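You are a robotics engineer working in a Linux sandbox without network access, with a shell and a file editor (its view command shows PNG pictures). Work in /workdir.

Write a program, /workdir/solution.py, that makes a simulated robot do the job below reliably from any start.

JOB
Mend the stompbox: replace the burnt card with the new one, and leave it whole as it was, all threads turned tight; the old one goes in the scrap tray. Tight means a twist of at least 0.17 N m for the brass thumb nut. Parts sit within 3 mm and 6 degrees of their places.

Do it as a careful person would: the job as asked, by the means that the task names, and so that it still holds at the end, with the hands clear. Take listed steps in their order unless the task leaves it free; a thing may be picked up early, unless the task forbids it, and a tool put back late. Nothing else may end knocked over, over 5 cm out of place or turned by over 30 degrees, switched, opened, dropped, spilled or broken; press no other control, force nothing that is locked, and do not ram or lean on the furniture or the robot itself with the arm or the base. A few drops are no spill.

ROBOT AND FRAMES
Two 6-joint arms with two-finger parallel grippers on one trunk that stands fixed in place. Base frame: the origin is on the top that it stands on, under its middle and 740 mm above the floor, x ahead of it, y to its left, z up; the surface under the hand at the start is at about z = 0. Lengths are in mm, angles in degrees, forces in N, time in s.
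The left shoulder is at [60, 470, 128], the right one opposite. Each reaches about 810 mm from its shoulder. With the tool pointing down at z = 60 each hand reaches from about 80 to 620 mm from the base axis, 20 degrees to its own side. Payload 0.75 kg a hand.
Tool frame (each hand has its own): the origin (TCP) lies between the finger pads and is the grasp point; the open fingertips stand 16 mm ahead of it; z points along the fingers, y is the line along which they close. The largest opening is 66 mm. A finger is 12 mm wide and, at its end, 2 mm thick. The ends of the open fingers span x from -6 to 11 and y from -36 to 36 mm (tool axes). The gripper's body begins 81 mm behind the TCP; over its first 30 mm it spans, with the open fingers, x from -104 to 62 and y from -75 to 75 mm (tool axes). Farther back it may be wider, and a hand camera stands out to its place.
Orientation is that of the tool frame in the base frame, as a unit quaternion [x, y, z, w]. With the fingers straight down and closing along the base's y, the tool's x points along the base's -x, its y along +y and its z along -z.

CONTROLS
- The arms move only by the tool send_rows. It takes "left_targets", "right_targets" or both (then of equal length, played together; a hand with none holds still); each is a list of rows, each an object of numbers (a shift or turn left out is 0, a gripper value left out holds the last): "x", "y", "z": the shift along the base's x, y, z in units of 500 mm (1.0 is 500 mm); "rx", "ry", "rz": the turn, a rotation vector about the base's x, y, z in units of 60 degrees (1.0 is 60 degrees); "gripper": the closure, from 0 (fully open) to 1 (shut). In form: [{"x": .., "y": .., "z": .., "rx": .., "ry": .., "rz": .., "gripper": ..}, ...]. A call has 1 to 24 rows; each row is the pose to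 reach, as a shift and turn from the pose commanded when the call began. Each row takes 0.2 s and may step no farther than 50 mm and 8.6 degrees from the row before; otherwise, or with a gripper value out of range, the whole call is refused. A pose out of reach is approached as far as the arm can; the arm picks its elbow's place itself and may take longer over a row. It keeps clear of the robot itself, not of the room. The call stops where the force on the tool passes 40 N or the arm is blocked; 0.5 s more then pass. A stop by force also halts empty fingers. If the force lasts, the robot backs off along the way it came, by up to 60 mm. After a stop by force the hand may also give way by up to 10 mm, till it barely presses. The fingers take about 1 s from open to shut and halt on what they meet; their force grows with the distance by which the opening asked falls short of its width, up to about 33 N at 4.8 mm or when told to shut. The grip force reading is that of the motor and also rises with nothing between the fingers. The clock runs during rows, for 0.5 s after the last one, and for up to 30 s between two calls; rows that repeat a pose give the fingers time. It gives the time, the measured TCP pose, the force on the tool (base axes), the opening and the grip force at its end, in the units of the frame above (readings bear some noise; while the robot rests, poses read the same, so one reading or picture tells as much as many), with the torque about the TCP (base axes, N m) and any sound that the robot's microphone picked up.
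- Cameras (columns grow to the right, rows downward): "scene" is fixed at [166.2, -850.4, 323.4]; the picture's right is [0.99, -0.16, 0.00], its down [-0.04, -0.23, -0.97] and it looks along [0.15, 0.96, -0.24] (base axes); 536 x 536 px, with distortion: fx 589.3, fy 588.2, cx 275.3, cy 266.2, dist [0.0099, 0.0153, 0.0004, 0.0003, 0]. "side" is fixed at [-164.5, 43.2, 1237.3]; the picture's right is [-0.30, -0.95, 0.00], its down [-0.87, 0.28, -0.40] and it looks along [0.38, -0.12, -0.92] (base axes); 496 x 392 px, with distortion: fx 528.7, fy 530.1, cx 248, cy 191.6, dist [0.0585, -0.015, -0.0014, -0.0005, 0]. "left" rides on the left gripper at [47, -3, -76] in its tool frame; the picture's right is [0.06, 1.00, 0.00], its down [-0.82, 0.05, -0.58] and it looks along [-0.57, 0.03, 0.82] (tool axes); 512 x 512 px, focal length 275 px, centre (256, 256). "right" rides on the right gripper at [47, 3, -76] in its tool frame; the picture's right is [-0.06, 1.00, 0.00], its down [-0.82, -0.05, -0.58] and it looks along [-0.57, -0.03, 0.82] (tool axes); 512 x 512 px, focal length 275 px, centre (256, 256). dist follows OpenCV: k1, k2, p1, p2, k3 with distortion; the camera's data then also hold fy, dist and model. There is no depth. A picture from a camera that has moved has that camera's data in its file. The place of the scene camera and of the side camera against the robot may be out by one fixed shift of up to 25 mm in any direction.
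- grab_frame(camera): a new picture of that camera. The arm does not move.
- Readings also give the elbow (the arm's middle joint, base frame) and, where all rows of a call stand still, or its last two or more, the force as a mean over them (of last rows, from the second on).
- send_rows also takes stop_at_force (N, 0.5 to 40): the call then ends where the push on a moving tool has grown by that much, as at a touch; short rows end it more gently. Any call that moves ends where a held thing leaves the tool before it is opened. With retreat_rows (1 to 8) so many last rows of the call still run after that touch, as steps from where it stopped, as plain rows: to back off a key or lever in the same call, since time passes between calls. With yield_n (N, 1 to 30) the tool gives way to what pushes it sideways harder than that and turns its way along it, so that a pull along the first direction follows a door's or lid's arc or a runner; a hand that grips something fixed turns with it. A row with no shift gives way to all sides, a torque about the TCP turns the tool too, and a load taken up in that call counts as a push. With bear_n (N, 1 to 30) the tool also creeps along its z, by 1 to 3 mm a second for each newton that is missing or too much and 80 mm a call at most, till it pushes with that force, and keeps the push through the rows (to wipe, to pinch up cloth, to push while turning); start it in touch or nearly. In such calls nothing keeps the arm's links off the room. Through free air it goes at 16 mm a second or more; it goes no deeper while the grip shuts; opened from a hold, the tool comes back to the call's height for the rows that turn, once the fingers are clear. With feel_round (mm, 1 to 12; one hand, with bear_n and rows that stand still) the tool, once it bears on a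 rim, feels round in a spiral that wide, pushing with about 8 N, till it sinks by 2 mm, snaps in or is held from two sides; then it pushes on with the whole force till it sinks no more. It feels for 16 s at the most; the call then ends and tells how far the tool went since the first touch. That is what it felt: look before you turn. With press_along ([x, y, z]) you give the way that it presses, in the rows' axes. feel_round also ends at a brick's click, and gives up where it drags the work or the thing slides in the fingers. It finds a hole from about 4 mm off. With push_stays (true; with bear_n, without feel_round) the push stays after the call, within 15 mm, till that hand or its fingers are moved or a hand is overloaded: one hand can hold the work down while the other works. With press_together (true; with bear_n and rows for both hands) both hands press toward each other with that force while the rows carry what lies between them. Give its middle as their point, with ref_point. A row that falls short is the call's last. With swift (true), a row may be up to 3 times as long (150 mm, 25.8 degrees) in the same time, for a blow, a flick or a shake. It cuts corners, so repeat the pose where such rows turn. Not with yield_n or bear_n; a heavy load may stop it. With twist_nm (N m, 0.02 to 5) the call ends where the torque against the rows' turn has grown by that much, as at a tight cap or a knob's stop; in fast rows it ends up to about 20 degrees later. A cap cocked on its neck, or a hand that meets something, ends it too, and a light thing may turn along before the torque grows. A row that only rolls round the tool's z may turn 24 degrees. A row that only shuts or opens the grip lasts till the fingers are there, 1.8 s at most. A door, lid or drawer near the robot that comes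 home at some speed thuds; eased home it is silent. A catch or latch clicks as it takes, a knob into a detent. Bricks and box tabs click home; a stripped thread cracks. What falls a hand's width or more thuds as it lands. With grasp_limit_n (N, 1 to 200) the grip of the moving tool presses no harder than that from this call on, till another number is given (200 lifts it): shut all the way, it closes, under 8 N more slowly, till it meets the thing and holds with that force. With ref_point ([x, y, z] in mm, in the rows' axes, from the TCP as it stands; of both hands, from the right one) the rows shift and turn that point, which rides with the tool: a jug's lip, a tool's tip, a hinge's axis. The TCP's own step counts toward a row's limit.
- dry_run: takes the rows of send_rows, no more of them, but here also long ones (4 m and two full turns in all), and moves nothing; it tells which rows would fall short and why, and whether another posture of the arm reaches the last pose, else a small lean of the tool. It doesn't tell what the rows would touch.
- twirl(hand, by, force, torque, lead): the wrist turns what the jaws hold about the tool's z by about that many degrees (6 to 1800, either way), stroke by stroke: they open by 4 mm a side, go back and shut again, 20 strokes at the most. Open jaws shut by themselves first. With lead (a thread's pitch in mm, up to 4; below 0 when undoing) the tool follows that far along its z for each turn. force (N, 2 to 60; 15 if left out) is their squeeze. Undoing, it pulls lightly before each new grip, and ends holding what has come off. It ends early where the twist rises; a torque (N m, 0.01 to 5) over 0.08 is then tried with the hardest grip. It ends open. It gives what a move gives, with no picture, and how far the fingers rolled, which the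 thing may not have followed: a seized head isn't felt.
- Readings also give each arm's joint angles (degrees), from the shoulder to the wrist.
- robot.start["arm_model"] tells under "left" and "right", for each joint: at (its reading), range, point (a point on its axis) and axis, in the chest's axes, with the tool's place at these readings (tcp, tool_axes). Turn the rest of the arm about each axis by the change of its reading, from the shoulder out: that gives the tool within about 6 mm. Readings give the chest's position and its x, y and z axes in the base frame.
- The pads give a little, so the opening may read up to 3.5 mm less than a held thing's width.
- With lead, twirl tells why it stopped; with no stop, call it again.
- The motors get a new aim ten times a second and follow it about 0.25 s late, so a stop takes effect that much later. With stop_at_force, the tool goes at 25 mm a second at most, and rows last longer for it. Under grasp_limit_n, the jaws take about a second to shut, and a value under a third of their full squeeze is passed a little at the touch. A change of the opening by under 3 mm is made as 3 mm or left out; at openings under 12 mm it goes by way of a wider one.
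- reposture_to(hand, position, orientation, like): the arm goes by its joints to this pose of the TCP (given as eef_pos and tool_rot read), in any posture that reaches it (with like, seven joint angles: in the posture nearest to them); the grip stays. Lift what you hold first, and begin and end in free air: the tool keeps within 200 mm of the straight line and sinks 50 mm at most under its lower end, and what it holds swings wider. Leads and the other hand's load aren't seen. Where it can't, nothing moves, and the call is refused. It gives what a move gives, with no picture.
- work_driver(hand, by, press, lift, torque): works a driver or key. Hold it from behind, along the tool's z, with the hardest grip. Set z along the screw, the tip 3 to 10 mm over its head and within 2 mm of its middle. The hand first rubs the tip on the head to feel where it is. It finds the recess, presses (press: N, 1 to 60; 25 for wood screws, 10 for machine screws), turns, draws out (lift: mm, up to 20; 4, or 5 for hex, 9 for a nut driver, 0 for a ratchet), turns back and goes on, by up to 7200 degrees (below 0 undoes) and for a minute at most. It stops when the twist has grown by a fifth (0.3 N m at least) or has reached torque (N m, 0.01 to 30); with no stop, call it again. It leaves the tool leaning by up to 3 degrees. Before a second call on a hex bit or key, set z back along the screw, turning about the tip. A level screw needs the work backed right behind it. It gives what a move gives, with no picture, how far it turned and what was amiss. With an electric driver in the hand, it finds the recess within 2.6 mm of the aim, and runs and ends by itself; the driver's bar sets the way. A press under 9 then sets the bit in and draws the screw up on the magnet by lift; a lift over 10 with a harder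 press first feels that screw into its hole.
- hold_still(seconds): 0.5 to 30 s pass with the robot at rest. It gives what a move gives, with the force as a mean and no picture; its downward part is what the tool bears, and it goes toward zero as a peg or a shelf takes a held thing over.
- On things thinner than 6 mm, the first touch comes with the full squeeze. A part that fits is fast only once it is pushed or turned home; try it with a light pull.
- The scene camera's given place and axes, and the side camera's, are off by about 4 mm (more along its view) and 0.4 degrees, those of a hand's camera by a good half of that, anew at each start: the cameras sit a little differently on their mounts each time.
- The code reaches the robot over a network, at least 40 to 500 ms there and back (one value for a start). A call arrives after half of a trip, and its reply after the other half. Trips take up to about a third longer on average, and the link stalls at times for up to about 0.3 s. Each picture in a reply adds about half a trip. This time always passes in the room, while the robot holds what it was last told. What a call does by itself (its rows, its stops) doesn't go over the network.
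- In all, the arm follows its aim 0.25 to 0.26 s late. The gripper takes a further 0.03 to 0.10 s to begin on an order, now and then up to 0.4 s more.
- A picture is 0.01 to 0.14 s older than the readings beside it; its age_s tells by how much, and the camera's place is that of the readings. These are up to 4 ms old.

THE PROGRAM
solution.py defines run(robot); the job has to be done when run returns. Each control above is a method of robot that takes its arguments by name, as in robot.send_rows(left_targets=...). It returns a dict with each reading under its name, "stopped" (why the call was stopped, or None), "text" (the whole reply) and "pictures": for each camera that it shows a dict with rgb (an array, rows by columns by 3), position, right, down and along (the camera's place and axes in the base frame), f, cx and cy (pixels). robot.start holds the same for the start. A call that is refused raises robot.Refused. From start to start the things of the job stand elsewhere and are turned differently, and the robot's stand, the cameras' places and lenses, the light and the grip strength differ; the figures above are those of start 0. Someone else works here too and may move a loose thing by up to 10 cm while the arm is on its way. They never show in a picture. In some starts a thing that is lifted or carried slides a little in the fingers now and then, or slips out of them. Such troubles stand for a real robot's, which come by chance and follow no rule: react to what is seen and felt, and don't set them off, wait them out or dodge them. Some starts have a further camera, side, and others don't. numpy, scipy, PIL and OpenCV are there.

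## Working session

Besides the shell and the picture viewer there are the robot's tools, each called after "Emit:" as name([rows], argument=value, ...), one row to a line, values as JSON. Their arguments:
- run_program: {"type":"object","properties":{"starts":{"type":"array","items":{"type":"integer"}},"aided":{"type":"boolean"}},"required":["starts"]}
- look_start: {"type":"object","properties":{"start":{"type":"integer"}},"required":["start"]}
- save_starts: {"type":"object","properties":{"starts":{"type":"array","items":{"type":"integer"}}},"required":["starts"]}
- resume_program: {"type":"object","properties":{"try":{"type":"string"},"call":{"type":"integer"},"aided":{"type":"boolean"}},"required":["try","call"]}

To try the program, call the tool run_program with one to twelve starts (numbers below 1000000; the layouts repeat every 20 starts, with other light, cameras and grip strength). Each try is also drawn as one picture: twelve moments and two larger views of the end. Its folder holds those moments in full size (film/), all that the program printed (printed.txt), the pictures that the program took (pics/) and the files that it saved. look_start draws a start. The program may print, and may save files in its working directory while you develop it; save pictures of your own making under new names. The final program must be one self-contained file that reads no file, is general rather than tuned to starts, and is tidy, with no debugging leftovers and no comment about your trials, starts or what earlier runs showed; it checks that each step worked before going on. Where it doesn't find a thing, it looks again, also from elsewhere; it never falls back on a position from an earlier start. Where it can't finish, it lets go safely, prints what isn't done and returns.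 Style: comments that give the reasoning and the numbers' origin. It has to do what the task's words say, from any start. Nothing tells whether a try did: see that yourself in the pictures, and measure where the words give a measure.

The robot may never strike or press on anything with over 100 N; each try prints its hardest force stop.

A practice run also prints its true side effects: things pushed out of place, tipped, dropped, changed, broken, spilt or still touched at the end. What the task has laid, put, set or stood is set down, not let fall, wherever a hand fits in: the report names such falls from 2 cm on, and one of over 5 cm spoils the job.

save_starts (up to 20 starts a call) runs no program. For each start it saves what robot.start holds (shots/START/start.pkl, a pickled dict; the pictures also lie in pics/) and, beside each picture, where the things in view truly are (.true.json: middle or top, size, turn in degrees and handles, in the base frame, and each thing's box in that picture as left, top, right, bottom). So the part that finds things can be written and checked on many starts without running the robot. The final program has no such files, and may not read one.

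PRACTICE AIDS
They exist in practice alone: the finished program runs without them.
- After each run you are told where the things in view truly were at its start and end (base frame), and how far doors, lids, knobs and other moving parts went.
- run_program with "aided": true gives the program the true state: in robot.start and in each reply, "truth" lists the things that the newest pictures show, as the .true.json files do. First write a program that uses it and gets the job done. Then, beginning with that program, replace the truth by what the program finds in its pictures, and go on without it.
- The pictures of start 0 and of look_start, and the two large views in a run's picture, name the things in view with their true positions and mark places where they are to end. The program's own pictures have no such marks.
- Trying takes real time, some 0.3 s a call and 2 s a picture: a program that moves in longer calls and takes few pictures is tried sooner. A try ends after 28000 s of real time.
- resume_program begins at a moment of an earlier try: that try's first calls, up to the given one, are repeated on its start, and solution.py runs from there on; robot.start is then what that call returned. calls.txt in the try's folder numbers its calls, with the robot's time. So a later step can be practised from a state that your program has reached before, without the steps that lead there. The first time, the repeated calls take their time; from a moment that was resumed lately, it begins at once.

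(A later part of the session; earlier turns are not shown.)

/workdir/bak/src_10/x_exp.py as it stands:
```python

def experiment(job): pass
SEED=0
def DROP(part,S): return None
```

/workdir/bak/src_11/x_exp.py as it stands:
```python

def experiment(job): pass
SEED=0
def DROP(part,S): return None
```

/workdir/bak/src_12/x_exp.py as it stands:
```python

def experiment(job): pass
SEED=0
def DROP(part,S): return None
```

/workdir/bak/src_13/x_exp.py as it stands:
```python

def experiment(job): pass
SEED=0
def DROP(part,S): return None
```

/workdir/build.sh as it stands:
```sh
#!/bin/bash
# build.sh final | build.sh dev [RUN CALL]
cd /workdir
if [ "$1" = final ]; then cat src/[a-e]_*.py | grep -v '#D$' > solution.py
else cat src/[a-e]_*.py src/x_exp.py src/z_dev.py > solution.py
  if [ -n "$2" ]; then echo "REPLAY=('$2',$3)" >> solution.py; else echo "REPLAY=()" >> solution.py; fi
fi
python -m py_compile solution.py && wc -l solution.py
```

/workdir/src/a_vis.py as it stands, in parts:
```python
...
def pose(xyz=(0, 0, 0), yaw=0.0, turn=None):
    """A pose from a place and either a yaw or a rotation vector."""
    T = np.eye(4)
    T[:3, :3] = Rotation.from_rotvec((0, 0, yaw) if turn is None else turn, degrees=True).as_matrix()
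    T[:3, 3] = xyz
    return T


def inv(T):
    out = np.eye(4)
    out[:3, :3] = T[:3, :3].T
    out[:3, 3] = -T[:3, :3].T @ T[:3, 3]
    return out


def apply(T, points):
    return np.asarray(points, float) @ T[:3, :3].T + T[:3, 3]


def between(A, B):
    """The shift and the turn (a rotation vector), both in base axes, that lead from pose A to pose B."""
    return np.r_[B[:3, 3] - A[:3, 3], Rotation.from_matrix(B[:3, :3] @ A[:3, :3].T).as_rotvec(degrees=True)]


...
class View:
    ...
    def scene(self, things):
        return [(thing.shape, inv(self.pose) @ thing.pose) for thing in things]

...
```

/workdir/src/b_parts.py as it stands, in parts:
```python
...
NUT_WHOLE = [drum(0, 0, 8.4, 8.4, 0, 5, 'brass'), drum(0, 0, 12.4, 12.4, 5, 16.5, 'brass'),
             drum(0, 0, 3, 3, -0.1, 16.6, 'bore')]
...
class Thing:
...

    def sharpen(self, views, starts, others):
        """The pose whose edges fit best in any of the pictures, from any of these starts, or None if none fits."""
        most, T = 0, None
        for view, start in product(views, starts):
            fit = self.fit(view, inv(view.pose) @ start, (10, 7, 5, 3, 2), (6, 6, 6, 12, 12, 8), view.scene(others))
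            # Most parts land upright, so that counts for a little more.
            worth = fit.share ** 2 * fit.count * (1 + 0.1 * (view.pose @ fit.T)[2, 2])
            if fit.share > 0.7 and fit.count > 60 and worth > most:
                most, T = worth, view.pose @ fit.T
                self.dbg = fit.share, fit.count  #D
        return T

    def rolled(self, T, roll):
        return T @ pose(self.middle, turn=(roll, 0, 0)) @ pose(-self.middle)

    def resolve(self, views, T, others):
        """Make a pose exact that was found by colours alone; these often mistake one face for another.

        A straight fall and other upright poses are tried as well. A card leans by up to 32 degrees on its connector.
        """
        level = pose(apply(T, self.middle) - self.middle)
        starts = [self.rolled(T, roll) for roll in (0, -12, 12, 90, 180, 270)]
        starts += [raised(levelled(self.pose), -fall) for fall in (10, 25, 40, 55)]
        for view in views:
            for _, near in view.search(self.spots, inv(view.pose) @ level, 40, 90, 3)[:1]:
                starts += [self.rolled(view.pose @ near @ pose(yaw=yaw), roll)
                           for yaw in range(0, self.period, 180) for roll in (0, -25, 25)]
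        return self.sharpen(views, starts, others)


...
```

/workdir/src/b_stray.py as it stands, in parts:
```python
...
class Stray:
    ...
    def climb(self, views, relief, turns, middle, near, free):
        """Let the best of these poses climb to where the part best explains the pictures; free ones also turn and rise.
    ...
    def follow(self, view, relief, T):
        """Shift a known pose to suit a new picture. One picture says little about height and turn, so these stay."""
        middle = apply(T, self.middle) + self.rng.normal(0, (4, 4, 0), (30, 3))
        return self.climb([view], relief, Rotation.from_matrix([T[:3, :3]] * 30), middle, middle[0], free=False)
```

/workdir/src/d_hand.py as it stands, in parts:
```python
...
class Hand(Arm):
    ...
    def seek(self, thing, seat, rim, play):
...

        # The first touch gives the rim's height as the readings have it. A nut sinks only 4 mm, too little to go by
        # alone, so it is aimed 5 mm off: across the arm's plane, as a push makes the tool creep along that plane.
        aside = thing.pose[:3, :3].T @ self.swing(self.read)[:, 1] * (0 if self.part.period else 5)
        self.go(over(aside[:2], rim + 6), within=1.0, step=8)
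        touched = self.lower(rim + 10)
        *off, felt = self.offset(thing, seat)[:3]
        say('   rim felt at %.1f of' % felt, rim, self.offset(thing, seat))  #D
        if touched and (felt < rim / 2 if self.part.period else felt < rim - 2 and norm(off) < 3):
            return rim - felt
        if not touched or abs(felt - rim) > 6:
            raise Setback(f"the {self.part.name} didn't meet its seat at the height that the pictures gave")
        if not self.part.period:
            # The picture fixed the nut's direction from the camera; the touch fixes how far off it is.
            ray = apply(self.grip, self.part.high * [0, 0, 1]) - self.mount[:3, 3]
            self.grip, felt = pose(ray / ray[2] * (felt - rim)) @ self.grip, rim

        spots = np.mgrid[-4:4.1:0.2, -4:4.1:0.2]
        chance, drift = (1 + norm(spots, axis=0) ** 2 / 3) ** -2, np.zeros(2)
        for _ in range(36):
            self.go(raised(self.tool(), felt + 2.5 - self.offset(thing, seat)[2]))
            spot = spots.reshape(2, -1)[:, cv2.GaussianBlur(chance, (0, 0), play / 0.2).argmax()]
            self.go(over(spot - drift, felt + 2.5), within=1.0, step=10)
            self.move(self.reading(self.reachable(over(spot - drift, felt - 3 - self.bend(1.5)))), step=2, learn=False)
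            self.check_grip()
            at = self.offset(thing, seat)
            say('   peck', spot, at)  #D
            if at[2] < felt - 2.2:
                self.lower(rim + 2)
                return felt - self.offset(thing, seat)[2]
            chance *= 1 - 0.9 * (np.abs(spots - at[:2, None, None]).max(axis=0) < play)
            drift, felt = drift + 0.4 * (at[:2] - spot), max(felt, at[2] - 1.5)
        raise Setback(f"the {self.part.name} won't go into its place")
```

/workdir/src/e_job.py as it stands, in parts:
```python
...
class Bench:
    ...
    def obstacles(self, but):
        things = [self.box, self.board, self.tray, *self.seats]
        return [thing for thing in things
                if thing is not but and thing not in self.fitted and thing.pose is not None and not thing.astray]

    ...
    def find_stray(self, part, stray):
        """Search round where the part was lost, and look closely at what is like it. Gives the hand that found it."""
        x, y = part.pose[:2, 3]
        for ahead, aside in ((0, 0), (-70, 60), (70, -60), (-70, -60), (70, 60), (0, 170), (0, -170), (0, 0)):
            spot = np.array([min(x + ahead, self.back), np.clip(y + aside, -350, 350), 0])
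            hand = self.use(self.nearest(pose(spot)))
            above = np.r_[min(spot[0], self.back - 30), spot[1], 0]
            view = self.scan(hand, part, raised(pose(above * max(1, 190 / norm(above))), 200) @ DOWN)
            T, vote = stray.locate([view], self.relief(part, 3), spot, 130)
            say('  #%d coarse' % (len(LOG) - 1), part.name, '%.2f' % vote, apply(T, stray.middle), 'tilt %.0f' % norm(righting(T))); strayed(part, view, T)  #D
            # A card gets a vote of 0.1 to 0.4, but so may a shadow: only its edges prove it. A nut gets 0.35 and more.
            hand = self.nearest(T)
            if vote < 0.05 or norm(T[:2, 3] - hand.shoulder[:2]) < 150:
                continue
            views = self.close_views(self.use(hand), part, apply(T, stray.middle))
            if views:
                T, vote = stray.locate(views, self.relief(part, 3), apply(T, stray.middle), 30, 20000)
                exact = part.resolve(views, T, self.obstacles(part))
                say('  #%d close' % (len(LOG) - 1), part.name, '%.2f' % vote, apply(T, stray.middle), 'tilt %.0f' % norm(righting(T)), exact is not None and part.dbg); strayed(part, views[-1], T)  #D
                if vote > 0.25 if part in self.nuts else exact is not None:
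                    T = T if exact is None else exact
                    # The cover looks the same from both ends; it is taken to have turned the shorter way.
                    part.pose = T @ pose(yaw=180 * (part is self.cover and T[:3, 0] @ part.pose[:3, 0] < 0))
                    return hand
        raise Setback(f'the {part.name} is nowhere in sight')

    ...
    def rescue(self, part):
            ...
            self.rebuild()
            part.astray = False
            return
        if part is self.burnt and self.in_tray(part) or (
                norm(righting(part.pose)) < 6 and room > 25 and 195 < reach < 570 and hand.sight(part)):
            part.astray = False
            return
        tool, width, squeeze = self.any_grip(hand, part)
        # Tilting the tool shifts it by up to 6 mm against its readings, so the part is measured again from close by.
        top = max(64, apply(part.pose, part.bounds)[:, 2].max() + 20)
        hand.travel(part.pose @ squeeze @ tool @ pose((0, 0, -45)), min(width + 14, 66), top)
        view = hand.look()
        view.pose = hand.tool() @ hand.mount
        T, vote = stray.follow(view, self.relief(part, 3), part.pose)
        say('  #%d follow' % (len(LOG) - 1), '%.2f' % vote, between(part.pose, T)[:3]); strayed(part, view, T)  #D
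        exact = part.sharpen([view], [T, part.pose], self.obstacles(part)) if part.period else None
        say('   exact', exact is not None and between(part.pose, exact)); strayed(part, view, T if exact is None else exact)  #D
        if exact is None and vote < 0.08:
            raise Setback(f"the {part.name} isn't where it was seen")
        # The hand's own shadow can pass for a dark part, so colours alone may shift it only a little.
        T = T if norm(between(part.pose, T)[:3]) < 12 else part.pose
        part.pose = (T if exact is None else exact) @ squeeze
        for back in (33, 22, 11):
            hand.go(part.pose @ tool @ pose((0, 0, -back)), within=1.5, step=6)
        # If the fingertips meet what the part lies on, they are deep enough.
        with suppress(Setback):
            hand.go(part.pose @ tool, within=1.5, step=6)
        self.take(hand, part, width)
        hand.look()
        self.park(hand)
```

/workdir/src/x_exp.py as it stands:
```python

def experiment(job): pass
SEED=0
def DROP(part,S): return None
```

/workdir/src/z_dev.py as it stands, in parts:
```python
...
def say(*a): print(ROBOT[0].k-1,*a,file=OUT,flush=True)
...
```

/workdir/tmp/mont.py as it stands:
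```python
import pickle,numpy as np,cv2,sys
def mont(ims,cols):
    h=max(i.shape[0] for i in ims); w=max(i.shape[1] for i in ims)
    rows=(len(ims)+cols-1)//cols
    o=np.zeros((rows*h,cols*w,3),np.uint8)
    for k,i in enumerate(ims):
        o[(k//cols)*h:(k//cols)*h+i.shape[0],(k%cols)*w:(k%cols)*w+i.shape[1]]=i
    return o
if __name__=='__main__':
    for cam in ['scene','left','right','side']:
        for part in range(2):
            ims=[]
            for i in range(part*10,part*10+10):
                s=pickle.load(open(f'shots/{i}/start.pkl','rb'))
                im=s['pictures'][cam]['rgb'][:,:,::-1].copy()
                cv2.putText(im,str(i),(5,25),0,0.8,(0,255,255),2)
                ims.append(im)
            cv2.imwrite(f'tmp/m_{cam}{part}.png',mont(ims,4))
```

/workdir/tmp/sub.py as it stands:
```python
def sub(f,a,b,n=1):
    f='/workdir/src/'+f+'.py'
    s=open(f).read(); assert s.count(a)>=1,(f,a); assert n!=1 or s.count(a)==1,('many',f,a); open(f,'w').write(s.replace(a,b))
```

```bash
cd /workdir && cat src/a_vis.py; cat tmp/t81.py; cat tmp/t80.py; cat tmp/dbg.py
```

```text
"""Mend the stompbox: two thumb nuts and the cover off, the burnt card into the tray, the new one in, all back on.

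The arms are soft, and their readings are millimetres and degrees from the truth, while the seats leave under a
millimetre of play. So each hand measures what it works on with its own camera, by fitting the thing's outline to the
picture, and finds the last millimetre by touch. The fixed cameras are too far off to help.

Each step checks its result by sight, grip width, sound or torque. If it has failed, the hands are freed, any part that
has slipped or been moved is searched for and stood on the bench, and the step begins again.
"""
from contextlib import suppress
from itertools import product

import cv2
import numpy as np
from numpy.linalg import norm
from scipy.ndimage import maximum_filter1d
from scipy.spatial.transform import Rotation


class Setback(Exception):
    """A step didn't work. The hands are cleared, and it is begun again."""


# ---------------------------------------------------------------- poses (4 x 4; mm and degrees)

def pose(xyz=(0, 0, 0), yaw=0.0, turn=None):
    """A pose from a place and either a yaw or a rotation vector."""
    T = np.eye(4)
    T[:3, :3] = Rotation.from_rotvec((0, 0, yaw) if turn is None else turn, degrees=True).as_matrix()
    T[:3, 3] = xyz
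    return T


def inv(T):
    out = np.eye(4)
    out[:3, :3] = T[:3, :3].T
    out[:3, 3] = -T[:3, :3].T @ T[:3, 3]
    return out


def apply(T, points):
    return np.asarray(points, float) @ T[:3, :3].T + T[:3, 3]


def between(A, B):
    """The shift and the turn (a rotation vector), both in base axes, that lead from pose A to pose B."""
    return np.r_[B[:3, 3] - A[:3, 3], Rotation.from_matrix(B[:3, :3] @ A[:3, :3].T).as_rotvec(degrees=True)]


def moved_by(T, change):
    out = pose(turn=change[3:]) @ T
    out[:3, 3] = T[:3, 3] + change[:3]
    return out


def turned(T, turn):
    return moved_by(T, np.r_[0, 0, 0, turn])


def raised(T, by):
    return pose((0, 0, by)) @ T


def yaw_of(T):
    return np.degrees(np.arctan2(T[1, 0] - T[0, 1], T[0, 0] + T[1, 1]))


def righting(T):
    """The turn that brings the z axis of T upright."""
    axis = np.cross(T[:3, 2], [0, 0, 1])
    return np.degrees(np.arctan2(norm(axis), T[2, 2])) * axis / (norm(axis) + 1e-9)


def levelled(T, about=(0, 0, 0)):
    """T, turned upright about one of its own points."""
    T = T @ pose(about)
    return turned(T, righting(T)) @ pose(np.negative(about))


def wrap(angle, period=360.0):
    return (angle + period / 2) % period - period / 2


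DOWN = pose(turn=(0, 180, 0))

# ---------------------------------------------------------------- shapes

# Typical colours of the parts in the hands' pictures. Shiny faces mirror the room, so their colour is unknown.
COLOURS = {
    'table': (125, 121, 107), 'orange': (175, 88, 43), 'black': (36, 33, 30), 'brass': (135, 100, 36),
    'green': (47, 85, 47), 'white': (205, 202, 180), 'wood': (182, 150, 100), 'pale': (150, 143, 130),
    'yellow': (195, 153, 55), 'blue': (42, 66, 105), 'cream': (200, 185, 145), 'plate': (108, 104, 98),
    'tarnish': (102, 88, 48), 'burnt': (60, 48, 33), 'singed': (128, 117, 91),
    'glint': (245, 220, 125), 'bore': (26, 18, 8), 'unknown': (0, 0, 0),
}
NAMES = list(COLOURS)
UNKNOWN = NAMES.index('unknown')


def shade_free(rgb):
    """Log colour as two hue axes and a brightness axis; the last counts little, as shadows change it."""
    axes = np.array([[0.71, -0.71, 0.0], [0.41, 0.41, -0.82], [0.2, 0.2, 0.2]], np.float32)
    return np.log(np.asarray(rgb, np.float32) + 12.0) @ axes.T


PALETTE = shade_free([COLOURS[name] for name in NAMES])


class Solid:
    """A convex body between two level outlines (counter-clockwise), with its faces and edges.

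    Its outline is searched for no farther off than scope (mm), so that it isn't mixed up with a like neighbour.
    """

    def __init__(self, low, high, colour, scope=np.inf):
        low, high = np.asarray(low, float), np.asarray(high, float)
        self.low, self.high, n = low, high, len(low)
        ring, after = np.arange(n), (np.arange(n) + 1) % n
        normals = np.vstack([np.cross(low[after] - low, high - low),
                             np.cross(high[1] - high[0], high[2] - high[1]),
                             -np.cross(low[1] - low[0], low[2] - low[1])])
        self.normals = normals / norm(normals, axis=1, keepdims=True)
        self.offsets = np.sum(self.normals * np.vstack([low, high[:1], low[:1]]), axis=1)
        self.starts = np.vstack([high, low, low])
        self.ends = np.vstack([high[after], low[after], high])
        self.faces = np.c_[np.tile(ring, 3), np.r_[np.full(n, n), np.full(n, n + 1), (ring - 1) % n]]
        self.middle = np.vstack([low, high]).mean(axis=0)
        self.radius = norm(np.vstack([low, high]) - self.middle, axis=1).max()
        self.colour = NAMES.index(colour)
        self.scope = scope


def block(x, y, long, wide, z0, z1, colour, scope=np.inf, bevel=0.0):
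    """A block whose top is smaller than its foot by bevel on every side."""
    corners = np.array([[-1, -1, 0], [1, -1, 0], [1, 1, 0], [-1, 1, 0]])
    half = np.array([long / 2, wide / 2, 0])
    return Solid(corners * half + [x, y, z0], corners * (half - bevel) + [x, y, z1], colour, scope)


def drum(x, y, r0, r1, z0, z1, colour, scope=np.inf):
    """A round body, as a prism of 20 sides that lie as much inside the circle as outside it."""
    a = np.radians(np.arange(0, 360, 18))
    ring = 1.006 * np.c_[np.cos(a), np.sin(a), 0 * a]
    return Solid(r0 * ring + [x, y, z0], r1 * ring + [x, y, z1], colour, scope)


def placed(shape, T, scope=np.inf):
    return [Solid(apply(T, solid.low), apply(T, solid.high), NAMES[solid.colour], min(solid.scope, scope))
            for solid in shape]


def cast(shape, eyes, rays, depth, colour):
    """Lower depth and set colour wherever a ray meets a solid of the shape sooner."""
    eyes = np.broadcast_to(eyes, rays.shape)
    length2 = np.sum(rays * rays, axis=1)
    for solid in shape:
        to = solid.middle - eyes
        near = np.flatnonzero(np.sum(to * to, axis=1) - np.sum(rays * to, axis=1) ** 2 / length2 < solid.radius ** 2)
        if len(near):
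            slope = rays[near] @ solid.normals.T
            slope[np.abs(slope) < 1e-9] = 1e-9
            t = (solid.offsets - eyes[near] @ solid.normals.T) / slope
            enter = np.where(slope < 0, t, 0).max(axis=1)
            hit = (enter < np.where(slope >= 0, t, 1e6).min(axis=1)) & (enter < depth[near])
            depth[near[hit]], colour[near[hit]] = enter[hit], solid.colour


def swatches(shape, counts):
    """Spots of the shape as seen from above, so many of each colour; 'table' spots lie within 12 mm round it."""
    corners = np.vstack([solid.starts for solid in shape])
    spots = np.random.default_rng(0).uniform(corners.min(axis=0) - 12, corners.max(axis=0) + 12, (8000, 3))
    spots[:, 2] = 200
    depth, colour = np.full(len(spots), 1e6), np.zeros(len(spots), int)
    cast(shape, spots, np.tile([0.0, 0.0, -1.0], (len(spots), 1)), depth, colour)
    spots[:, 2] = np.where(depth < 1e6, 200 - depth, corners[:, 2].max() / 2)
    return {name: spots[colour == NAMES.index(name)][:count] for name, count in counts.items()}


# ---------------------------------------------------------------- fitting a shape to a picture

class Fit:
    """A fitted pose, the share and number of outline points that found their edge, and the pose's spread."""

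    def __init__(self, T, share=0.0, count=0, spread=(np.inf,) * 6):
        self.T, self.share, self.count, self.spread = T, share, count, np.array(spread)


class View:
    """A picture of a hand's camera. All poses given to it are in the camera's frame.

    front lists what the hand brings into the picture (its fingers and its part), as pairs of shape and pose.
    read is the camera's own pose as given, and pose the same as its hand has corrected it.
    """

    def __init__(self, picture):
        self.f, self.centre = picture['f'], np.array([picture['cx'], picture['cy']]) - 0.5
        self.size = np.array(picture['rgb'].shape[1::-1])
        self.smooth = cv2.GaussianBlur(picture['rgb'].astype(np.float32), (0, 0), 0.6)
        self.logs, self.likes = shade_free(cv2.GaussianBlur(self.smooth, (0, 0), 1.2)), {}
        self.read = pose(picture['position'])
        u, _, vt = np.linalg.svd(np.array([picture['right'], picture['down'], picture['along']]).T)
        self.read[:3, :3] = u @ vt
        self.pose, self.front = self.read, []

    def scene(self, things):
        return [(thing.shape, inv(self.pose) @ thing.pose) for thing in things]

    def pixels(self, points):
        return points[..., :2] / np.maximum(points[..., 2:], 1e-3) * self.f + self.centre

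    def within(self, pixels, margin):
        return np.all((pixels > margin) & (pixels < self.size - 1 - margin), axis=-1)

    def sample(self, pixels):
        x, y = np.moveaxis(pixels.astype(np.float32), -1, 0)
        return cv2.remap(self.smooth, x, y, cv2.INTER_LINEAR, borderMode=cv2.BORDER_REPLICATE)

    def cast(self, pixels, scene):
        """Depth and colour of the nearest solid of the scene at each pixel."""
        rays = np.c_[(pixels - self.centre) / self.f, np.ones(len(pixels))]
        depth, colour = np.full(len(pixels), 1e6), np.zeros(len(pixels), int)
        for shape, T in scene:
            cast(shape, inv(T)[:3, 3], rays @ T[:3, :3], depth, colour)
        return depth, colour

    def clear(self):
        """For each pixel, whether the hand leaves it free; the picture's border counts as hidden."""
        x, y = np.meshgrid(np.arange(4, self.size[0], 8), np.arange(4, self.size[1], 8))
        free = (self.cast(np.c_[x.ravel(), y.ravel()], self.front)[0] > 1e5).reshape(x.shape)
        free = cv2.resize(free.astype(np.float32), tuple(map(int, self.size))) > 0.8
        free[[0, -1]] = free[:, [0, -1]] = False
        return free

    def likeness(self, name):
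        """For each pixel, how like that colour it is, from 0 to 1."""
        if name not in self.likes:
            # The light's cast changes a hue by about 0.05 and a shadow the brightness by up to 0.4;
            # a sheen pales a colour by up to a third of its distance from the table's grey.
            colour = PALETTE[NAMES.index(name)]
            a, b = (colour - PALETTE[0])[:2]
            vivid = np.hypot(a, b)
            axes = np.array([[a, b, 0], [-b, a, 0], [0, 0, vivid]]) / vivid
            spread = [0.12 + 0.25 * vivid, 0.11, dict(white=0.22, cream=0.22, burnt=0.22, black=0.3).get(name, 0.45)]
            apart = norm((self.logs - colour) @ axes.T / spread, axis=2)
            self.likes[name] = np.clip(2 - apart, 0, 1)
            if name == 'brass':
                self.likes[name] = np.maximum(self.likes[name], self.likeness('glint'))
        return self.likes[name]

    def search(self, spots, T, radius, turn, step):
        """Scores and poses, best first, at which the picture shows the spots' colours, shifting in T's plane.

        The first colour is the part's own: 'table' and 'black' spots may show any other. Bare table scores below 0.
        """
        free, own = self.clear(), self.likeness(next(iter(spots)))
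        votes = {name: np.dstack([0.15 - own if name in ('table', 'black') else self.likeness(name) - 0.45,
                                  np.ones_like(own)]) * free[..., None] for name in spots}
        size = max(norm(points[:, :2], axis=1).max() for points in spots.values())
        shifts = np.mgrid[-radius:radius + 0.1:step, -radius:radius + 0.1:step, 0:1].reshape(3, -1).T @ T[:3, :3].T
        if radius > size:
            shifts = shifts[self.within(self.pixels(T[:3, 3] + shifts), 0)]
        yaws = np.linspace(-turn, turn, 1 + 2 * int(np.ceil(np.radians(turn) * size / step / 1.3)))
        sums = np.zeros((len(yaws), len(shifts), 2))
        for total, yaw in zip(sums, yaws):
            for name, points in spots.items():
                at = self.pixels((apply(T @ pose(yaw=yaw), points) + shifts[:, None]).astype(np.float32))
                at = np.clip(np.rint(at), 0, self.size - 1).astype(int)
                total += votes[name][at[..., 1], at[..., 0]].sum(axis=1)
        found, best = [], sums[..., 0].max(axis=0)
        while len(found) < 3 and best.max(initial=0) > 0:
            k = best.argmax()
            j = sums[:, k, 0].argmax()
            # The score is the mean over the spots in sight, reckoned as half of them at least.
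            score = best[k] / max(sums[j, k, 1], sum(map(len, spots.values())) / 2)
            found.append((score, pose(shifts[k]) @ T @ pose(yaw=yaws[j])))
            best[norm(shifts - shifts[k], axis=1) < size] = 0
        return found

    def outline(self, shape, T, others, reach):
        """Points 3 px apart on the shape's visible outlines, the normal at each and the colour step across it."""
        eye = inv(T)[:3, 3]
        points, along, middles = [np.zeros((0, 3))], [np.zeros((0, 3))], [np.zeros((0, 3))]
        for solid in shape:
            scale = self.f / norm(solid.middle - eye)
            if solid.colour == UNKNOWN or solid.scope * scale < max(reach - 2, 2.5):
                continue
            facing = solid.normals @ eye > solid.offsets
            rim = facing[solid.faces[:, 0]] != facing[solid.faces[:, 1]]
            a, b = solid.starts[rim], solid.ends[rim]
            length = norm(b - a, axis=1)
            count = np.floor(length * scale / 3 + 0.7).astype(int)
            edge = np.repeat(np.arange(len(a)), count)
            share = (np.arange(len(edge)) - np.repeat(np.cumsum(count) - count, count) + 0.5) / count[edge]
            points.append(a[edge] + share[:, None] * (b - a)[edge])
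            along.append((b - a)[edge] / length[edge, None])
            middles.append(np.tile(solid.middle, (len(edge), 1)))
        points, along, middles = np.vstack(points), np.vstack(along), np.vstack(middles)
        seen = apply(T, points)
        at = self.pixels(seen)
        tangent = self.pixels(apply(T, points + 0.1 * along)) - at
        normal = tangent[:, ::-1] * [1, -1] / (norm(tangent, axis=1, keepdims=True) + 1e-9)
        normal *= np.sign(np.sum(normal * (at - self.pixels(apply(T, middles))), axis=1))[:, None]
        keep = self.within(at, 4) & (seen[:, 2] > 20)
        points, seen, at, normal = points[keep], seen[keep], at[keep], normal[keep]
        # Only a plain step counts: one colour for some 1.5 px on either side, and nothing in front.
        probes = np.vstack([at + s * normal for s in (-0.05, -1.2, 0.3, 1.8)])
        depth, colour = (v.reshape(4, -1) for v in self.cast(probes, [(shape, T), *others, *self.front]))
        step = PALETTE[colour[2]] - PALETTE[colour[0]]
        keep = ((np.minimum(depth[0], depth[2]) > seen[:, 2] - 1.5) & (colour[0] == colour[1])
                & (colour[2] == colour[3]) & np.all(colour != UNKNOWN, axis=0) & (norm(step, axis=1) > 0.12))
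        return points[keep], normal[keep], step[keep]

    def edges(self, at, normal, step, reach):
        """How far along its normal each expected edge is found, and how clearly (1: as expected)."""
        s = np.arange(-reach - 2.0, reach + 2.1, 0.5)
        tangent = normal[:, ::-1] * [1, -1]
        line = at[:, None] + s[None, :, None] * normal[:, None]
        rgb = sum(self.sample(line + k * tangent[:, None]) for k in (-1, 0, 1)) / 3
        logs = shade_free(rgb)
        size = norm(step, axis=1)[:, None]
        change = logs[:, 7:-1] - logs[:, 1:-7]
        match = np.einsum('nsk,nk->ns', change, step) / size
        astray = np.sqrt(np.maximum(np.sum(change ** 2, axis=2) - match ** 2, 0))
        clear = (match - 0.6 * astray) / size
        s = s[4:-4]
        best = np.argmax(np.minimum(clear, 0.6 + 0.2 * clear) * (1 - 0.4 * (s / reach) ** 2), axis=1)
        rows = np.arange(len(at))
        # The log picks the edge but shifts it to the dark side; the mean place of the plain change doesn't.
        window = np.clip(best[:, None] + 4 + np.arange(-4, 5), 0, rgb.shape[1] - 1)
        local = rgb[rows[:, None], window]
        rise = np.maximum(np.einsum('nsk,nk->ns', np.diff(local, axis=1), local[:, -1] - local[:, 0]), 0) ** 2
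        return s[best] + rise @ (np.arange(8) * 0.5 - 1.75) / (rise.sum(axis=1) + 1e-9), clear[rows, best]

    def fit(self, shape, T, slack, reaches, pivot, others=()):
        """Move the shape from T till its outlines lie on the picture's edges, searched within each reach (px).

        slack is how far T may be out (mm along and degrees about the shape's axes, at pivot).
        """
        start, moved = T @ pose(pivot), np.zeros(6)
        prior = np.diag(1 / np.square(np.array(slack, float)))
        result = Fit(T)
        for reach in reaches:
            points, normal, step = self.outline(shape, T, others, reach)
            if len(points) < 12:
                result = Fit(T)
                continue
            at = self.pixels(apply(T, points))
            offset, clear = self.edges(at, normal, step, reach)
            found = at + offset[:, None] * normal
            trust = np.clip((clear - 0.12) / 0.3, 0, 1)
            for scale in np.geomspace(reach / 2, max(reach / 8, 0.4), 5):
                seen = apply(T, points)
                miss = np.sum((found - self.pixels(seen)) * normal, axis=1)
                pull = np.c_[normal, -np.sum(normal * seen[:, :2], axis=1) / seen[:, 2]] * self.f / seen[:, 2:]
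                pull = pull @ start[:3, :3]
                lever = (seen - apply(T, pivot)) @ start[:3, :3]
                J = np.c_[pull, np.radians(np.cross(lever, pull))]
                # Neighbours share their errors, so a point counts as 1.5 px of noise.
                weight = trust / (1 + (miss / scale) ** 2) ** 2 / 1.5 ** 2
                H = J.T @ (J * weight[:, None]) + prior
                moved += np.linalg.solve(H, J.T @ (weight * miss) - prior @ moved)
                T = start @ pose(moved[:3], turn=moved[3:]) @ pose(-np.asarray(pivot, float))
            good = (clear > 0.2) & (np.abs(miss) < 1.0)
            result = Fit(T, good.mean(), int(good.sum()), np.sqrt(np.diag(np.linalg.inv(H))))
            result.dbg = (points, normal, found, trust, miss, good)  #D
        return result
from w import *
cases=pickle.load(open('follow.pkl','rb')); ims=[]
def wire(im,v,T,col,o,z):
    eye=inv(T)[:3,3]
    for s in NUT_WHOLE[:2]:
        fc=s.normals@eye>s.offsets; m=fc[s.faces[:,0]]!=fc[s.faces[:,1]]
        for a,b in zip(s.starts[m],s.ends[m]):
            p,q=[tuple(np.rint(((v.pixels(apply(T,x))-o+0.5)*z-0.5)*8).astype(int)) for x in (a,b)]; cv2.line(im,p,q,col,1,cv2.LINE_AA,3)
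for c in cases:
    if c['tilt']<15: continue
    e=c['e']; v=view(e); v.pose=e['tool']@e['mount']; T=e['stray'][0][1]; W=v.pose@T; old=pose(-c['shift'])@W
    mid=np.array([0,0,8.25]); To=inv(v.pose)@old
    # same direction as the follow, same distance as before
    a,b=apply(T,mid),apply(To,mid); T1=pose(a*(norm(b)/norm(a)-1))@T
    fits=[v.fit(NUT_WHOLE,pose(a*(norm(b)+d)/norm(a)-a)@T,(8,8,8,8,8,0.01),(6,4,3,2),mid) for d in (-8,0,8)]
    fit=max(fits,key=lambda f:f.share*f.count)
    d=lambda X:(inv(e['tool'])@v.pose@X@pose(mid))[:3,3]-(inv(e['tool'])@old@pose(mid))[:3,3]
    print(len(ims),c['run'],c['k'],'t',c['tilt'],'v',c['vote'],'flat',d(T).round(),'plane',d(T1).round(),'edges',d(fit.T).round(),'%.2f'%fit.share,fit.count,'z',[round(d(f.T)[2]) for f in fits])
    o=np.clip(v.pixels(a).astype(int)-55,0,400); im=cv2.resize(v.rgb[o[1]:o[1]+110,o[0]:o[0]+110,::-1],None,fx=3,fy=3,interpolation=cv2.INTER_CUBIC)
    wire(im,v,To,(0,0,255),o,3); wire(im,v,fit.T,(0,255,0),o,3); cv2.putText(im,str(len(ims)),(3,15),0,0.5,(0,255,255),1); ims.append(im)
show(ims,6)
from w import *
import re,glob
cases=[]
for f in sorted(glob.glob('/workdir/runs/0[3-5]*/log.txt')):
    run=f.split('/')[-2]
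    if run<'040': continue
    L=open(f).read().split('\n'); name=None; P=None
    for i,l in enumerate(L):
        m=re.search(r'close (thumb nut|cover|new card|burnt card)',l)
        if m: name=m[1]
        m=re.search(r'any grip cost (\d+) ([\d.]+) tilt (\d+) against (\d+)',l)
        if m: tilt=int(m[3])
        q=re.search(r'#(\d+) follow (\S+) \[(.*)\]',l)
        if q and name=='thumb nut':
            P=P or pickle.load(open('/workdir/runs/%s/log.pkl'%run,'rb')); e=P[int(q[1])]
            cases.append(dict(run=run,k=int(q[1]),vote=float(q[2]),shift=np.array(q[3].split(),float),tilt=tilt,e=e))
pickle.dump(cases,open('follow.pkl','wb')); print(len(cases))
"""rp(run, method, nth): replay a run offline with the solution of that run until the nth call of a Bench method; gives (job,args)."""
import sys,os,pickle,numpy as np
def rp(run,method,nth=1,after=0,src=None):
    os.makedirs('/tmp/rp',exist_ok=True); os.chdir('/tmp/rp')
    G={'__name__':'sol'}; exec(open(src or '/workdir/runs/%s/solution.py'%run).read(),G)
    class Refused(Exception): pass
    class Stop(BaseException): pass
    class Dummy:
        start=None
    Dummy.Refused=Refused
    R=G['Rec'](Dummy(),run,10**6); G['ROBOT'][0]=R; got=[]; cls=G['Job']; orig=getattr(cls,method); cnt=[0]
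    def hook(self,*a,**k):
        if R.k>after:
            cnt[0]+=1
            if cnt[0]==nth: got.append((self,a)); raise Stop
        return orig(self,*a,**k)
    setattr(cls,method,hook); cls.withdraw=lambda self:None
    try: G['_run'](R)
    except Stop: pass
    setattr(cls,method,orig)
    return G,got[0][0],got[0][1]
```

```bash
cd /workdir && cp -r src bak/src_14 && PYTHONPATH=tmp python - <<'EOF'
from sub import sub
sub('d_hand',"""        if touched and (felt < rim / 2 if self.part.period else felt < rim - 2 and norm(off) < 3):
            return rim - felt
""","""        # A snap says that the part is home, whatever height the pictures gave.
        sunk = felt < rim / 2 if self.part.period else felt < rim - 2 and norm(off) < 3
        if touched and sunk or 'snap' in self.heard:
            return rim - felt
""")
sub('d_hand',"""            if at[2] < felt - 2.2:
""","""            if at[2] < felt - 2.2 or 'snap' in self.heard:
""")
sub('b_stray','''        """Shift a known pose to suit a new picture. One picture says little about height and turn, so these stay."""
        middle = apply(T, self.middle) + self.rng.normal(0, (4, 4, 0), (30, 3))
        return self.climb([view], relief, Rotation.from_matrix([T[:3, :3]] * 30), middle, middle[0], free=False)
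''','''        """Shift a known pose to suit a new picture. Its colours say little about distance and turn, so these stay."""
        middle, eye = apply(T, self.middle), view.pose[:3, 3]
        starts = middle + self.rng.normal(0, (4, 4, 0), (30, 3))
        T, vote = self.climb([view], relief, Rotation.from_matrix([T[:3, :3]] * 30), starts, middle, free=False)
        ray = apply(T, self.middle) - eye
        return pose(ray * (norm(middle - eye) / norm(ray) - 1)) @ T, vote
''')
sub('b_parts','''    def resolve(self, views, T, others):
        """If its top and its hole''','''    def sharpen(self, views, starts, others):
        """From close by, the whole nut's outline also tells its distance. Its turn stays as it is."""
        most, T, middle = 0, None, np.array([0, 0, 8.25])
        for view, start, farther in product(views, starts, (-8, 0, 8)):
            seen = inv(view.pose) @ start
            seen = pose(farther * apply(seen, middle) / norm(apply(seen, middle))) @ seen
            fit = view.fit(NUT_WHOLE, seen, (8, 8, 8, 8, 8, 0.01), (6, 4, 3, 2), middle, view.scene(others))
            # A right fit finds 0.6 to 1 of the outline, a wrong one up to 0.5.
            if fit.share > 0.56 and fit.share * fit.count > max(most, 20):
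                most, T = fit.share * fit.count, pose(apply(view.pose @ fit.T, middle) - apply(start, middle)) @ start
                self.dbg = fit.share, fit.count  #D
        return T

    def resolve(self, views, T, others):
        """If its top and its hole''')
sub('e_job',"""        # Tilting the tool shifts it by up to 6 mm against its readings, so the part is measured again from close by.
""","""        # Tilting the tool shifts it by up to 15 mm against its readings, so the part is measured again from close by.
""")
sub('e_job',"""self.obstacles(part)) if part.period else None
        say('   exact', exact is not None and between(part.pose, exact));""","""self.obstacles(part))
        say('   exact', exact is not None and (between(part.pose, exact), part.dbg));""")
sub('e_job',"""        # The hand's own shadow can pass for a dark part, so colours alone may shift it only a little.
        T = T if norm(between(part.pose, T)[:3]) < 12 else part.pose
""","""        # The hand's own shadow can pass for a dark part, though not for brass, so colours may shift it only so far.
        T = T if norm(between(part.pose, T)[:3]) < (25 if part in self.nuts else 12) else part.pose
""")
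EOF
cd tmp && python t81.py 2>&1 | cut -c1-190; cat w.py | head -40
```

```text
0 040_start33 134 t 33 v 0.4 flat [-1. -4.  9.] plane [ 1. -4.  1.] edges [ 1. -3.  4.] 0.31 28 z [-6, 4, 8]
1 040_start33 139 t 35 v 0.34 flat [-2. -7.  8.] plane [ 1. -7.  0.] edges [-1. -6. 11.] 0.24 21 z [-8, 2, 11]
2 040_start33 144 t 32 v 0.39 flat [-1. -6.  9.] plane [ 2. -6.  1.] edges [ 1. -5.  0.] 0.26 23 z [-4, 0, 9]
3 040_start33 149 t 36 v 0.38 flat [ 0. -4.  5.] plane [ 2. -4.  1.] edges [ 3. -4. -5.] 0.29 26 z [-5, -3, 9]
4 040_start36 121 t 45 v 0.48 flat [-1.  6.  4.] plane [ 1.  6. -0.] edges [ 1.  6. -2.] 0.33 29 z [-5, -2, 0]
5 041_start64 56 t 35 v 0.31 flat [ 4. -2. -3.] plane [ 3. -2.  1.] edges [ 3. -2.  1.] 0.66 59 z [1, 2, 3]
6 043_start72 73 t 23 v 0.25 flat [ 4. -3. -1.] plane [ 3. -3.  1.] edges [ 7. -1. -5.] 0.45 40 z [-5, 4, 10]
7 043_start74 24 t 24 v 0.43 flat [ 0. -2.  1.] plane [ 1. -2.  0.] edges [-1. -1.  3.] 0.36 30 z [-7, 3, 7]
8 043_start74 32 t 24 v 0.47 flat [ 5. -2. -2.] plane [ 4. -2.  1.] edges [ 2. -3.  6.] 0.92 80 z [4, 5, 6]
9 043_start75 11 t 33 v 0.01 flat [-13.  -1.   8.] plane [-8. -1. -3.] edges [-3. -1. -7.] 0.70 62 z [-7, -7, -6]
10 043_start75 16 t 29 v 0.49 flat [1. 2. 1.] plane [1. 2. 0.] edges [-2.  1. 10.] 0.33 29 z [-7, 5, 10]
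11 044_start93 77 t 20 v 0.21 flat [ 9.  2. -3.] plane [8. 2. 2.] edges [ 4.  2. 20.] 1.00 65 z [13, 17, 20]
12 044_start93 101 t 22 v 0.49 flat [-4.  3.  2.] plane [-3.  3. -1.] edges [-2.  4. -4.] 0.43 37 z [-4, -2, -1]
13 045_start102 56 t 50 v 0.33 flat [ 11.  -2. -13.] plane [ 7. -2.  2.] edges [ 9. -2.  0.] 0.85 78 z [0, 1, 2]
14 045_start102 63 t 47 v 0.36 flat [ 11.   0. -11.] plane [7. 0. 2.] edges [7. 0. 2.] 0.92 79 z [2, 3, 4]
15 052_start180 18 t 21 v 0.53 flat [-4.  4.  1.] plane [-4.  4. -1.] edges [-2.  4. -4.] 0.96 85 z [-4, -4, -3]
16 056_start218 18 t 26 v 0.44 flat [2. 1. 1.] plane [2. 1. 1.] edges [-1.  4.  8.] 0.51 46 z [-7, -1, 8]
17 056_start221 70 t 40 v -0.05 flat [-28. -34.  24.] plane [-13. -26.  -9.] edges [-10. -24. -16.] 0.00 0 z [-16, -9, -2]
18 056_start221 75 t 40 v 0.14 flat [ 9.  9. -8.] plane [7. 9. 2.] edges [7. 9. 1.] 0.67 61 z [-1, 0, 1]
19 056_start221 80 t 50 v 0.09 flat [ 10.  13. -12.] plane [ 6. 15.  2.] edges [ 8. 13.  0.] 0.71 67 z [0, 2, 3]
20 056_start221 85 t 50 v 0.2 flat [ 10.  14. -12.] plane [ 6. 15.  1.] edges [ 6. 13.  1.] 0.63 59 z [-2, 1, 2]
21 056_start221 90 t 50 v 0.16 flat [ 13.  12. -15.] plane [ 8. 13.  2.] edges [ 9. 12.  5.] 0.59 55 z [2, 5, 6]
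22 056_start221 95 t 50 v 0.11 flat [ 14.  11. -17.] plane [ 9. 12.  3.] edges [10. 11.  7.] 0.63 52 z [3, 7, 8]
23 056_start221 100 t 50 v 0.15 flat [ 13.  11. -15.] plane [ 8. 12.  2.] edges [ 9. 11.  8.] 0.67 56 z [4, 5, 8]
import sys,pickle,json,time
sys.path[:0]=['/workdir/tmp']
from mont import mont
for f in ('a_vis','b_parts','b_stray'): exec(open(f'/workdir/src/{f}.py').read())
np.set_printoptions(suppress=True,linewidth=200,precision=2)
_init=View.__init__
def _i(self,p): _init(self,p); self.rgb=p['rgb']
View.__init__=_i
src=open('/workdir/tmp/u.py').read(); exec(src[src.index('def draw'):])
def view(e):
    v=View(e['pic']); v.front=[(fingers(e['w']),inv(e.get('mount',mount(e['hand']))))]; return v
```

```bash
cd /workdir && ./build.sh dev 056_start216 281 && grep -n "^28[0-9] \|^29[0-2] " runs/056_start216/log.txt | cut -c1-170; grep -n "^4[89][0-9] \|^5[0-3][0-9] " runs/056_start221/log.txt | cut -c1-170 | head -50
```

```text
1969 solution.py
170:281   #40 held new card 0.87 279 moved [ 0.05  0.06 -0.04 -0.23 -0.07 -0.  ] at [ 4.   -2.14 30.05] sd [0.08 0.08 0.19 0.51 0.33 0.18]
171:281   #40 l saw stompbox 0.89 153 at [184.63  20.07   0.06] -52.2 moved [-0.24  0.23 -0.01  0.06] lean [ 1.56 -0.21] spare 120
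172:281    align [ 0.02  0.28  0.06 -0.39  1.02  0.24]
173:284    lower [-0.1  -0.2  -0.56] behind 4.9
174:285    lower [-0.2  -0.6   1.58] behind 4.9
175:286    lower [-0.5  -0.1   0.52] behind 4.9
176:287    lower [-0.5  -0.4   1.16] behind 4.9
177:288    lower [-0.2 -0.9  3.3] behind 4.9
178:289 HEARD snap
179:289    lower [-0.4  -0.5   4.44] behind 4.9
180:290    lower [-0.3  -0.5   6.88] behind 4.9
181:290    rim felt at 3.5 of 7 [ 0.4  -0.29  3.53  0.04 -0.77 -0.12]
271:480   #63 r saw thumb nut 0.87 82 at [270.07 -78.52   1.19] -95.9 moved [-0.44 -1.24 -0.86  0.  ] lean [3.33 1.37] spare 145
272:480    align [-1.95  0.1  -1.1  -0.03  0.05 -0.09]
273:483   #64 r saw thumb nut 0.90 81 at [269.87 -78.61   1.09] -95.9 moved [ 0.11 -0.2  -0.11  0.  ] lean [3.33 1.37] spare 152
274:483    align [-0.42 -0.89 -1.03 -0.03 -0.04  0.05]
275:485 hold thumb nut 23.2
276:487   #65 held thumb nut 0.95 35 moved [ 0.55  0.35  0.    0.01  0.01 -0.  ] at [ 0.23 -0.01 20.11] sd [0.18 0.19 0.07 0.7  0.69 0.01]
277:487 carry [(0, 46), (np.int64(2), 46), (np.int64(2), 58), (np.int64(3), 58), (np.int64(3), 70), (np.int64(7), 70), (np.int64(7), 82), (np.int64(11), 82), (np.int64(11
278:492 SHORT stopped in row 5 (right hand): the held thing left the tool; the commanded pose is now the measured one {}
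279:493 settled  [330.4 -60.6  71.3] f [-2.0, -1.2, -1.5] tq 0.01 w 0.0 20.0 q6 65.0 lag -0.05  
280:494 SETBACK the thumb nut slipped out of the fingers
281:498   #66 NOT FOUND stompbox 30 None
282:498 tray score 0.94
283:498   #66 r saw scrap tray 0.00 0 at [ 352.16 -193.79    0.  ] -76.0 moved [-2.  2.  0.  4.] lean [3.33 1.37] spare 50
284:498   #66 NOT FOUND burnt card 30 None
285:498   #66 coarse thumb nut 0.46 [ 333.42 -105.72    9.13] tilt 24
286:500   #67 r saw stompbox 1.00 109 at [388.11  30.72   1.86] -95.0 moved [-0.53 -3.37  2.07  0.91] lean [3.33 1.37] spare 144
287:500   #67 r saw burnt card 0.88 147 at [ 358.63 -197.51    4.22] -76.6 moved [-0.5   3.43  0.55  0.78] lean [3.44 1.26] spare 144
288:502 tray score 0.99
289:502   #68 r saw scrap tray 0.00 0 at [ 350.71 -187.97    0.  ] -76.0 moved [-6. -0. -0.  0.] lean [3.38 1.22] spare 110
290:502   #68 NOT FOUND burnt card 30 None
291:504   #69 close thumb nut 0.41 [ 333.59 -105.96    8.99] tilt 4 ([np.float64(0.6842105263157895), np.float64(0.7777777777777778), np.float64(0.6666666666666666)], [np
292:504   stray at [ 333.54 -106.08   21.33] tilt 0 room -2 reach 455
293:504   truth  [ 308.44 -106.23   99.3 ] f [0.9, 1.0, -0.9] tq -0.02 w 66.0 0.0 q6 58.6 lag -0.15  brass thu 434,76,55/119/0 brass thu 334,-115,9/-113/180
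294:504 any grip cost 274 25 tilt 40 against 140 squeeze 0
295:507   #70 follow -0.05 [-19.29 -46.23   0.  ]
296:507    exact False
297:507 SETBACK the thumb nut isn't where it was seen
298:511 tray score 1.00
299:511   #71 r saw scrap tray 0.00 0 at [ 350.22 -194.28    0.  ] -80.0 moved [ 6. -2.  0. -4.] lean [3.38 1.22] spare 78
300:511   #71 r saw burnt card 0.85 80 at [ 356.33 -197.92    3.94] -78.0 moved [-0.21 -2.53 -0.33 -1.33] lean [3.38 1.22] spare 78
301:511   #71 coarse thumb nut 0.42 [374.9  -84.18  17.72] tilt 33
302:513   #72 r saw stompbox 0.80 120 at [390.77  29.     1.16] -95.1 moved [ 1.95  2.89 -1.1  -0.09] lean [3.32 1.26] spare 102
303:515 tray score 0.88
304:515   #73 r saw scrap tray 0.00 0 at [ 359.38 -188.6     0.  ] -80.0 moved [-4. 10. -0.  0.] lean [3.54 1.26] spare 68
305:515   #73 NOT FOUND burnt card 30 None
306:517   #74 r saw burnt card 0.87 145 at [ 357.23 -198.06    3.06] -77.2 moved [-0.08  0.8  -1.    0.79] lean [3.54 1.26] spare 94
307:517   #74 close thumb nut 0.46 [379.63 -80.16   2.76] tilt 11 ([np.float64(0.7368421052631579), np.float64(0.7894736842105263), np.float64(0.825)], [np.True_, np.True
308:517   stray at [379.97 -80.33  15.07] tilt 0 room 18 reach 504
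309:517   truth  [351.28 -83.76 109.67] f [-0.8, -2.5, -0.7] tq -0.03 w 66.0 0.1 q6 55.3 lag 0.08  brass thu 434,76,55/119/0 brass thu 380,-89,9/-118/180
310:517 any grip cost 315 25 tilt 40 against 140 squeeze 0
311:521   #75 follow 0.14 [ -8.57 -12.38   0.  ]
312:521    exact False
313:535 hold thumb nut 15.6
314:535 SETBACK the thumb nut isn't between the fingers
```

Emit:
resume_program(try="runs/056_start216", call=281, aided=true)

```text
start 216: the program ran to its end; ended at 1041 s after 325 calls; force stops 0; side effects: none; picture: runs/057_start216/film.png
truly, at the start (base frame, mm): stompbox middle [186.0, 14.0, 29.0], turned -52.0 degrees; stompbox cover middle [211.0, 35.0, 28.0], turned -52.0 degrees; new card middle [294.0, 211.0, 22.0], turned -88.0 degrees; brass thumb nut middle [177.0, 79.0, 55.0], turned -52.0 degrees; brass thumb nut middle [246.0, -9.0, 55.0], turned -52.0 degrees; scrap tray top [307.0, -187.0, 4.0], turned -70.0 degrees; scrap tray middle [307.0, -187.0, 13.0], turned -70.0 degrees; spares board middle [282.0, 210.0, 8.0], turned -88.0 degrees; stompbox leaflet middle [573.0, 17.0, 133.0], turned -78.0 degrees; red synth plug middle [270.0, 455.0, 7.0], turned -90.0 degrees; red synth lead middle [386.0, 468.0, 2.0]; red synth plug middle [270.0, 480.0, 7.0], turned -90.0 degrees; yellow synth plug middle [270.0, 502.0, 7.0], turned -90.0 degrees; yellow synth lead middle [386.0, 514.0, 2.0]; yellow synth plug middle [270.0, 526.0, 7.0], turned -90.0 degrees; blue synth plug middle [270.0, -456.0, 7.0], turned -90.0 degrees
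truly, at the end (base frame, mm): stompbox middle [188.0, 16.0, 29.0], turned -50.0 degrees; stompbox cover middle [213.0, 36.0, 28.0], turned -50.0 degrees; new card middle [213.0, 37.0, 22.0], turned -50.0 degrees; brass thumb nut middle [177.0, 80.0, 55.0], turned 164.0 degrees; brass thumb nut middle [250.0, -5.0, 55.0], turned 151.0 degrees; burnt card middle [309.0, -185.0, 17.0], turned -72.0 degrees; scrap tray top [307.0, -187.0, 4.0], turned -70.0 degrees; red synth plug middle [270.0, 455.0, 7.0], turned -90.0 degrees; spares board middle [282.0, 210.0, 8.0], turned -88.0 degrees; blue synth plug middle [270.0, -456.0, 7.0], turned -90.0 degrees; red synth plug middle [270.0, 480.0, 7.0], turned -90.0 degrees; blue synth plug middle [270.0, -481.0, 7.0], turned -90.0 degrees; scrap tray middle [307.0, -187.0, 13.0], turned -70.0 degrees; yellow synth plug middle [270.0, 502.0, 7.0], turned -90.0 degrees; green synth plug middle [270.0, -502.0, 7.0], turned -90.0 degrees; yellow synth plug middle [270.0, 526.0, 7.0], turned -90.0 degrees
The stompbox is mended.
```

```bash
cd /workdir && ./build.sh dev 056_start221 517
```

```text
1969 solution.py
```

Emit:
resume_program(try="runs/056_start221", call=517, aided=true)

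```text
start 221: the program ran to its end; ended at 1439 s after 227 calls; force stops 0; side effects: none; picture: runs/058_start221/film.png
truly, at the start (base frame, mm): stompbox middle [396.0, 21.0, 29.0], turned -98.0 degrees; stompbox cover middle [428.0, 16.0, 28.0], turned -98.0 degrees; new card middle [353.0, 229.0, 22.0], turned -91.0 degrees; brass thumb nut middle [436.0, 72.0, 55.0], turned -98.0 degrees; brass thumb nut middle [421.0, -39.0, 55.0], turned -98.0 degrees; scrap tray top [348.0, -203.0, 4.0], turned -80.0 degrees; scrap tray middle [348.0, -203.0, 13.0], turned -80.0 degrees; spares board middle [341.0, 229.0, 8.0], turned -91.0 degrees; stompbox leaflet middle [616.0, 0.0, 133.0], turned -80.0 degrees; blue synth plug middle [320.0, -456.0, 7.0], turned -90.0 degrees; red synth lead middle [436.0, 468.0, 2.0]; blue synth plug middle [320.0, -481.0, 7.0], turned -90.0 degrees; blue synth lead middle [436.0, -468.0, 2.0]; green synth plug middle [320.0, -502.0, 7.0], turned -90.0 degrees; yellow synth lead middle [436.0, 514.0, 2.0]
truly, at the end (base frame, mm): stompbox middle [396.0, 23.0, 29.0], turned -97.0 degrees; stompbox cover middle [428.0, 18.0, 28.0], turned -98.0 degrees; new card middle [428.0, 19.0, 22.0], turned -97.0 degrees; brass thumb nut middle [435.0, 75.0, 55.0], turned 119.0 degrees; brass thumb nut middle [421.0, -36.0, 55.0], turned 170.0 degrees; burnt card middle [354.0, -205.0, 17.0], turned -79.0 degrees; scrap tray top [348.0, -203.0, 4.0], turned -80.0 degrees; spares board middle [341.0, 229.0, 8.0], turned -91.0 degrees; blue synth plug middle [320.0, -456.0, 7.0], turned -90.0 degrees; scrap tray middle [348.0, -203.0, 13.0], turned -80.0 degrees; blue synth plug middle [320.0, -481.0, 7.0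], turned -90.0 degrees; green synth plug middle [320.0, -502.0, 7.0], turned -90.0 degrees; green synth plug middle [320.0, -527.0, 7.0], turned -90.0 degrees; white synth plug middle [320.0, -548.0, 7.0], turned -90.0 degrees; red synth lead middle [436.0, 468.0, 2.0]; blue synth lead middle [436.0, -468.0, 2.0]
Setback: the thumb nut slipped out of the fingers.
Setback: the thumb nut isn't where it was seen.
Setback: the thumb nut slipped out of the fingers.
Setback: the thumb nut doesn't stand where it was set down.
The stompbox is mended.
```

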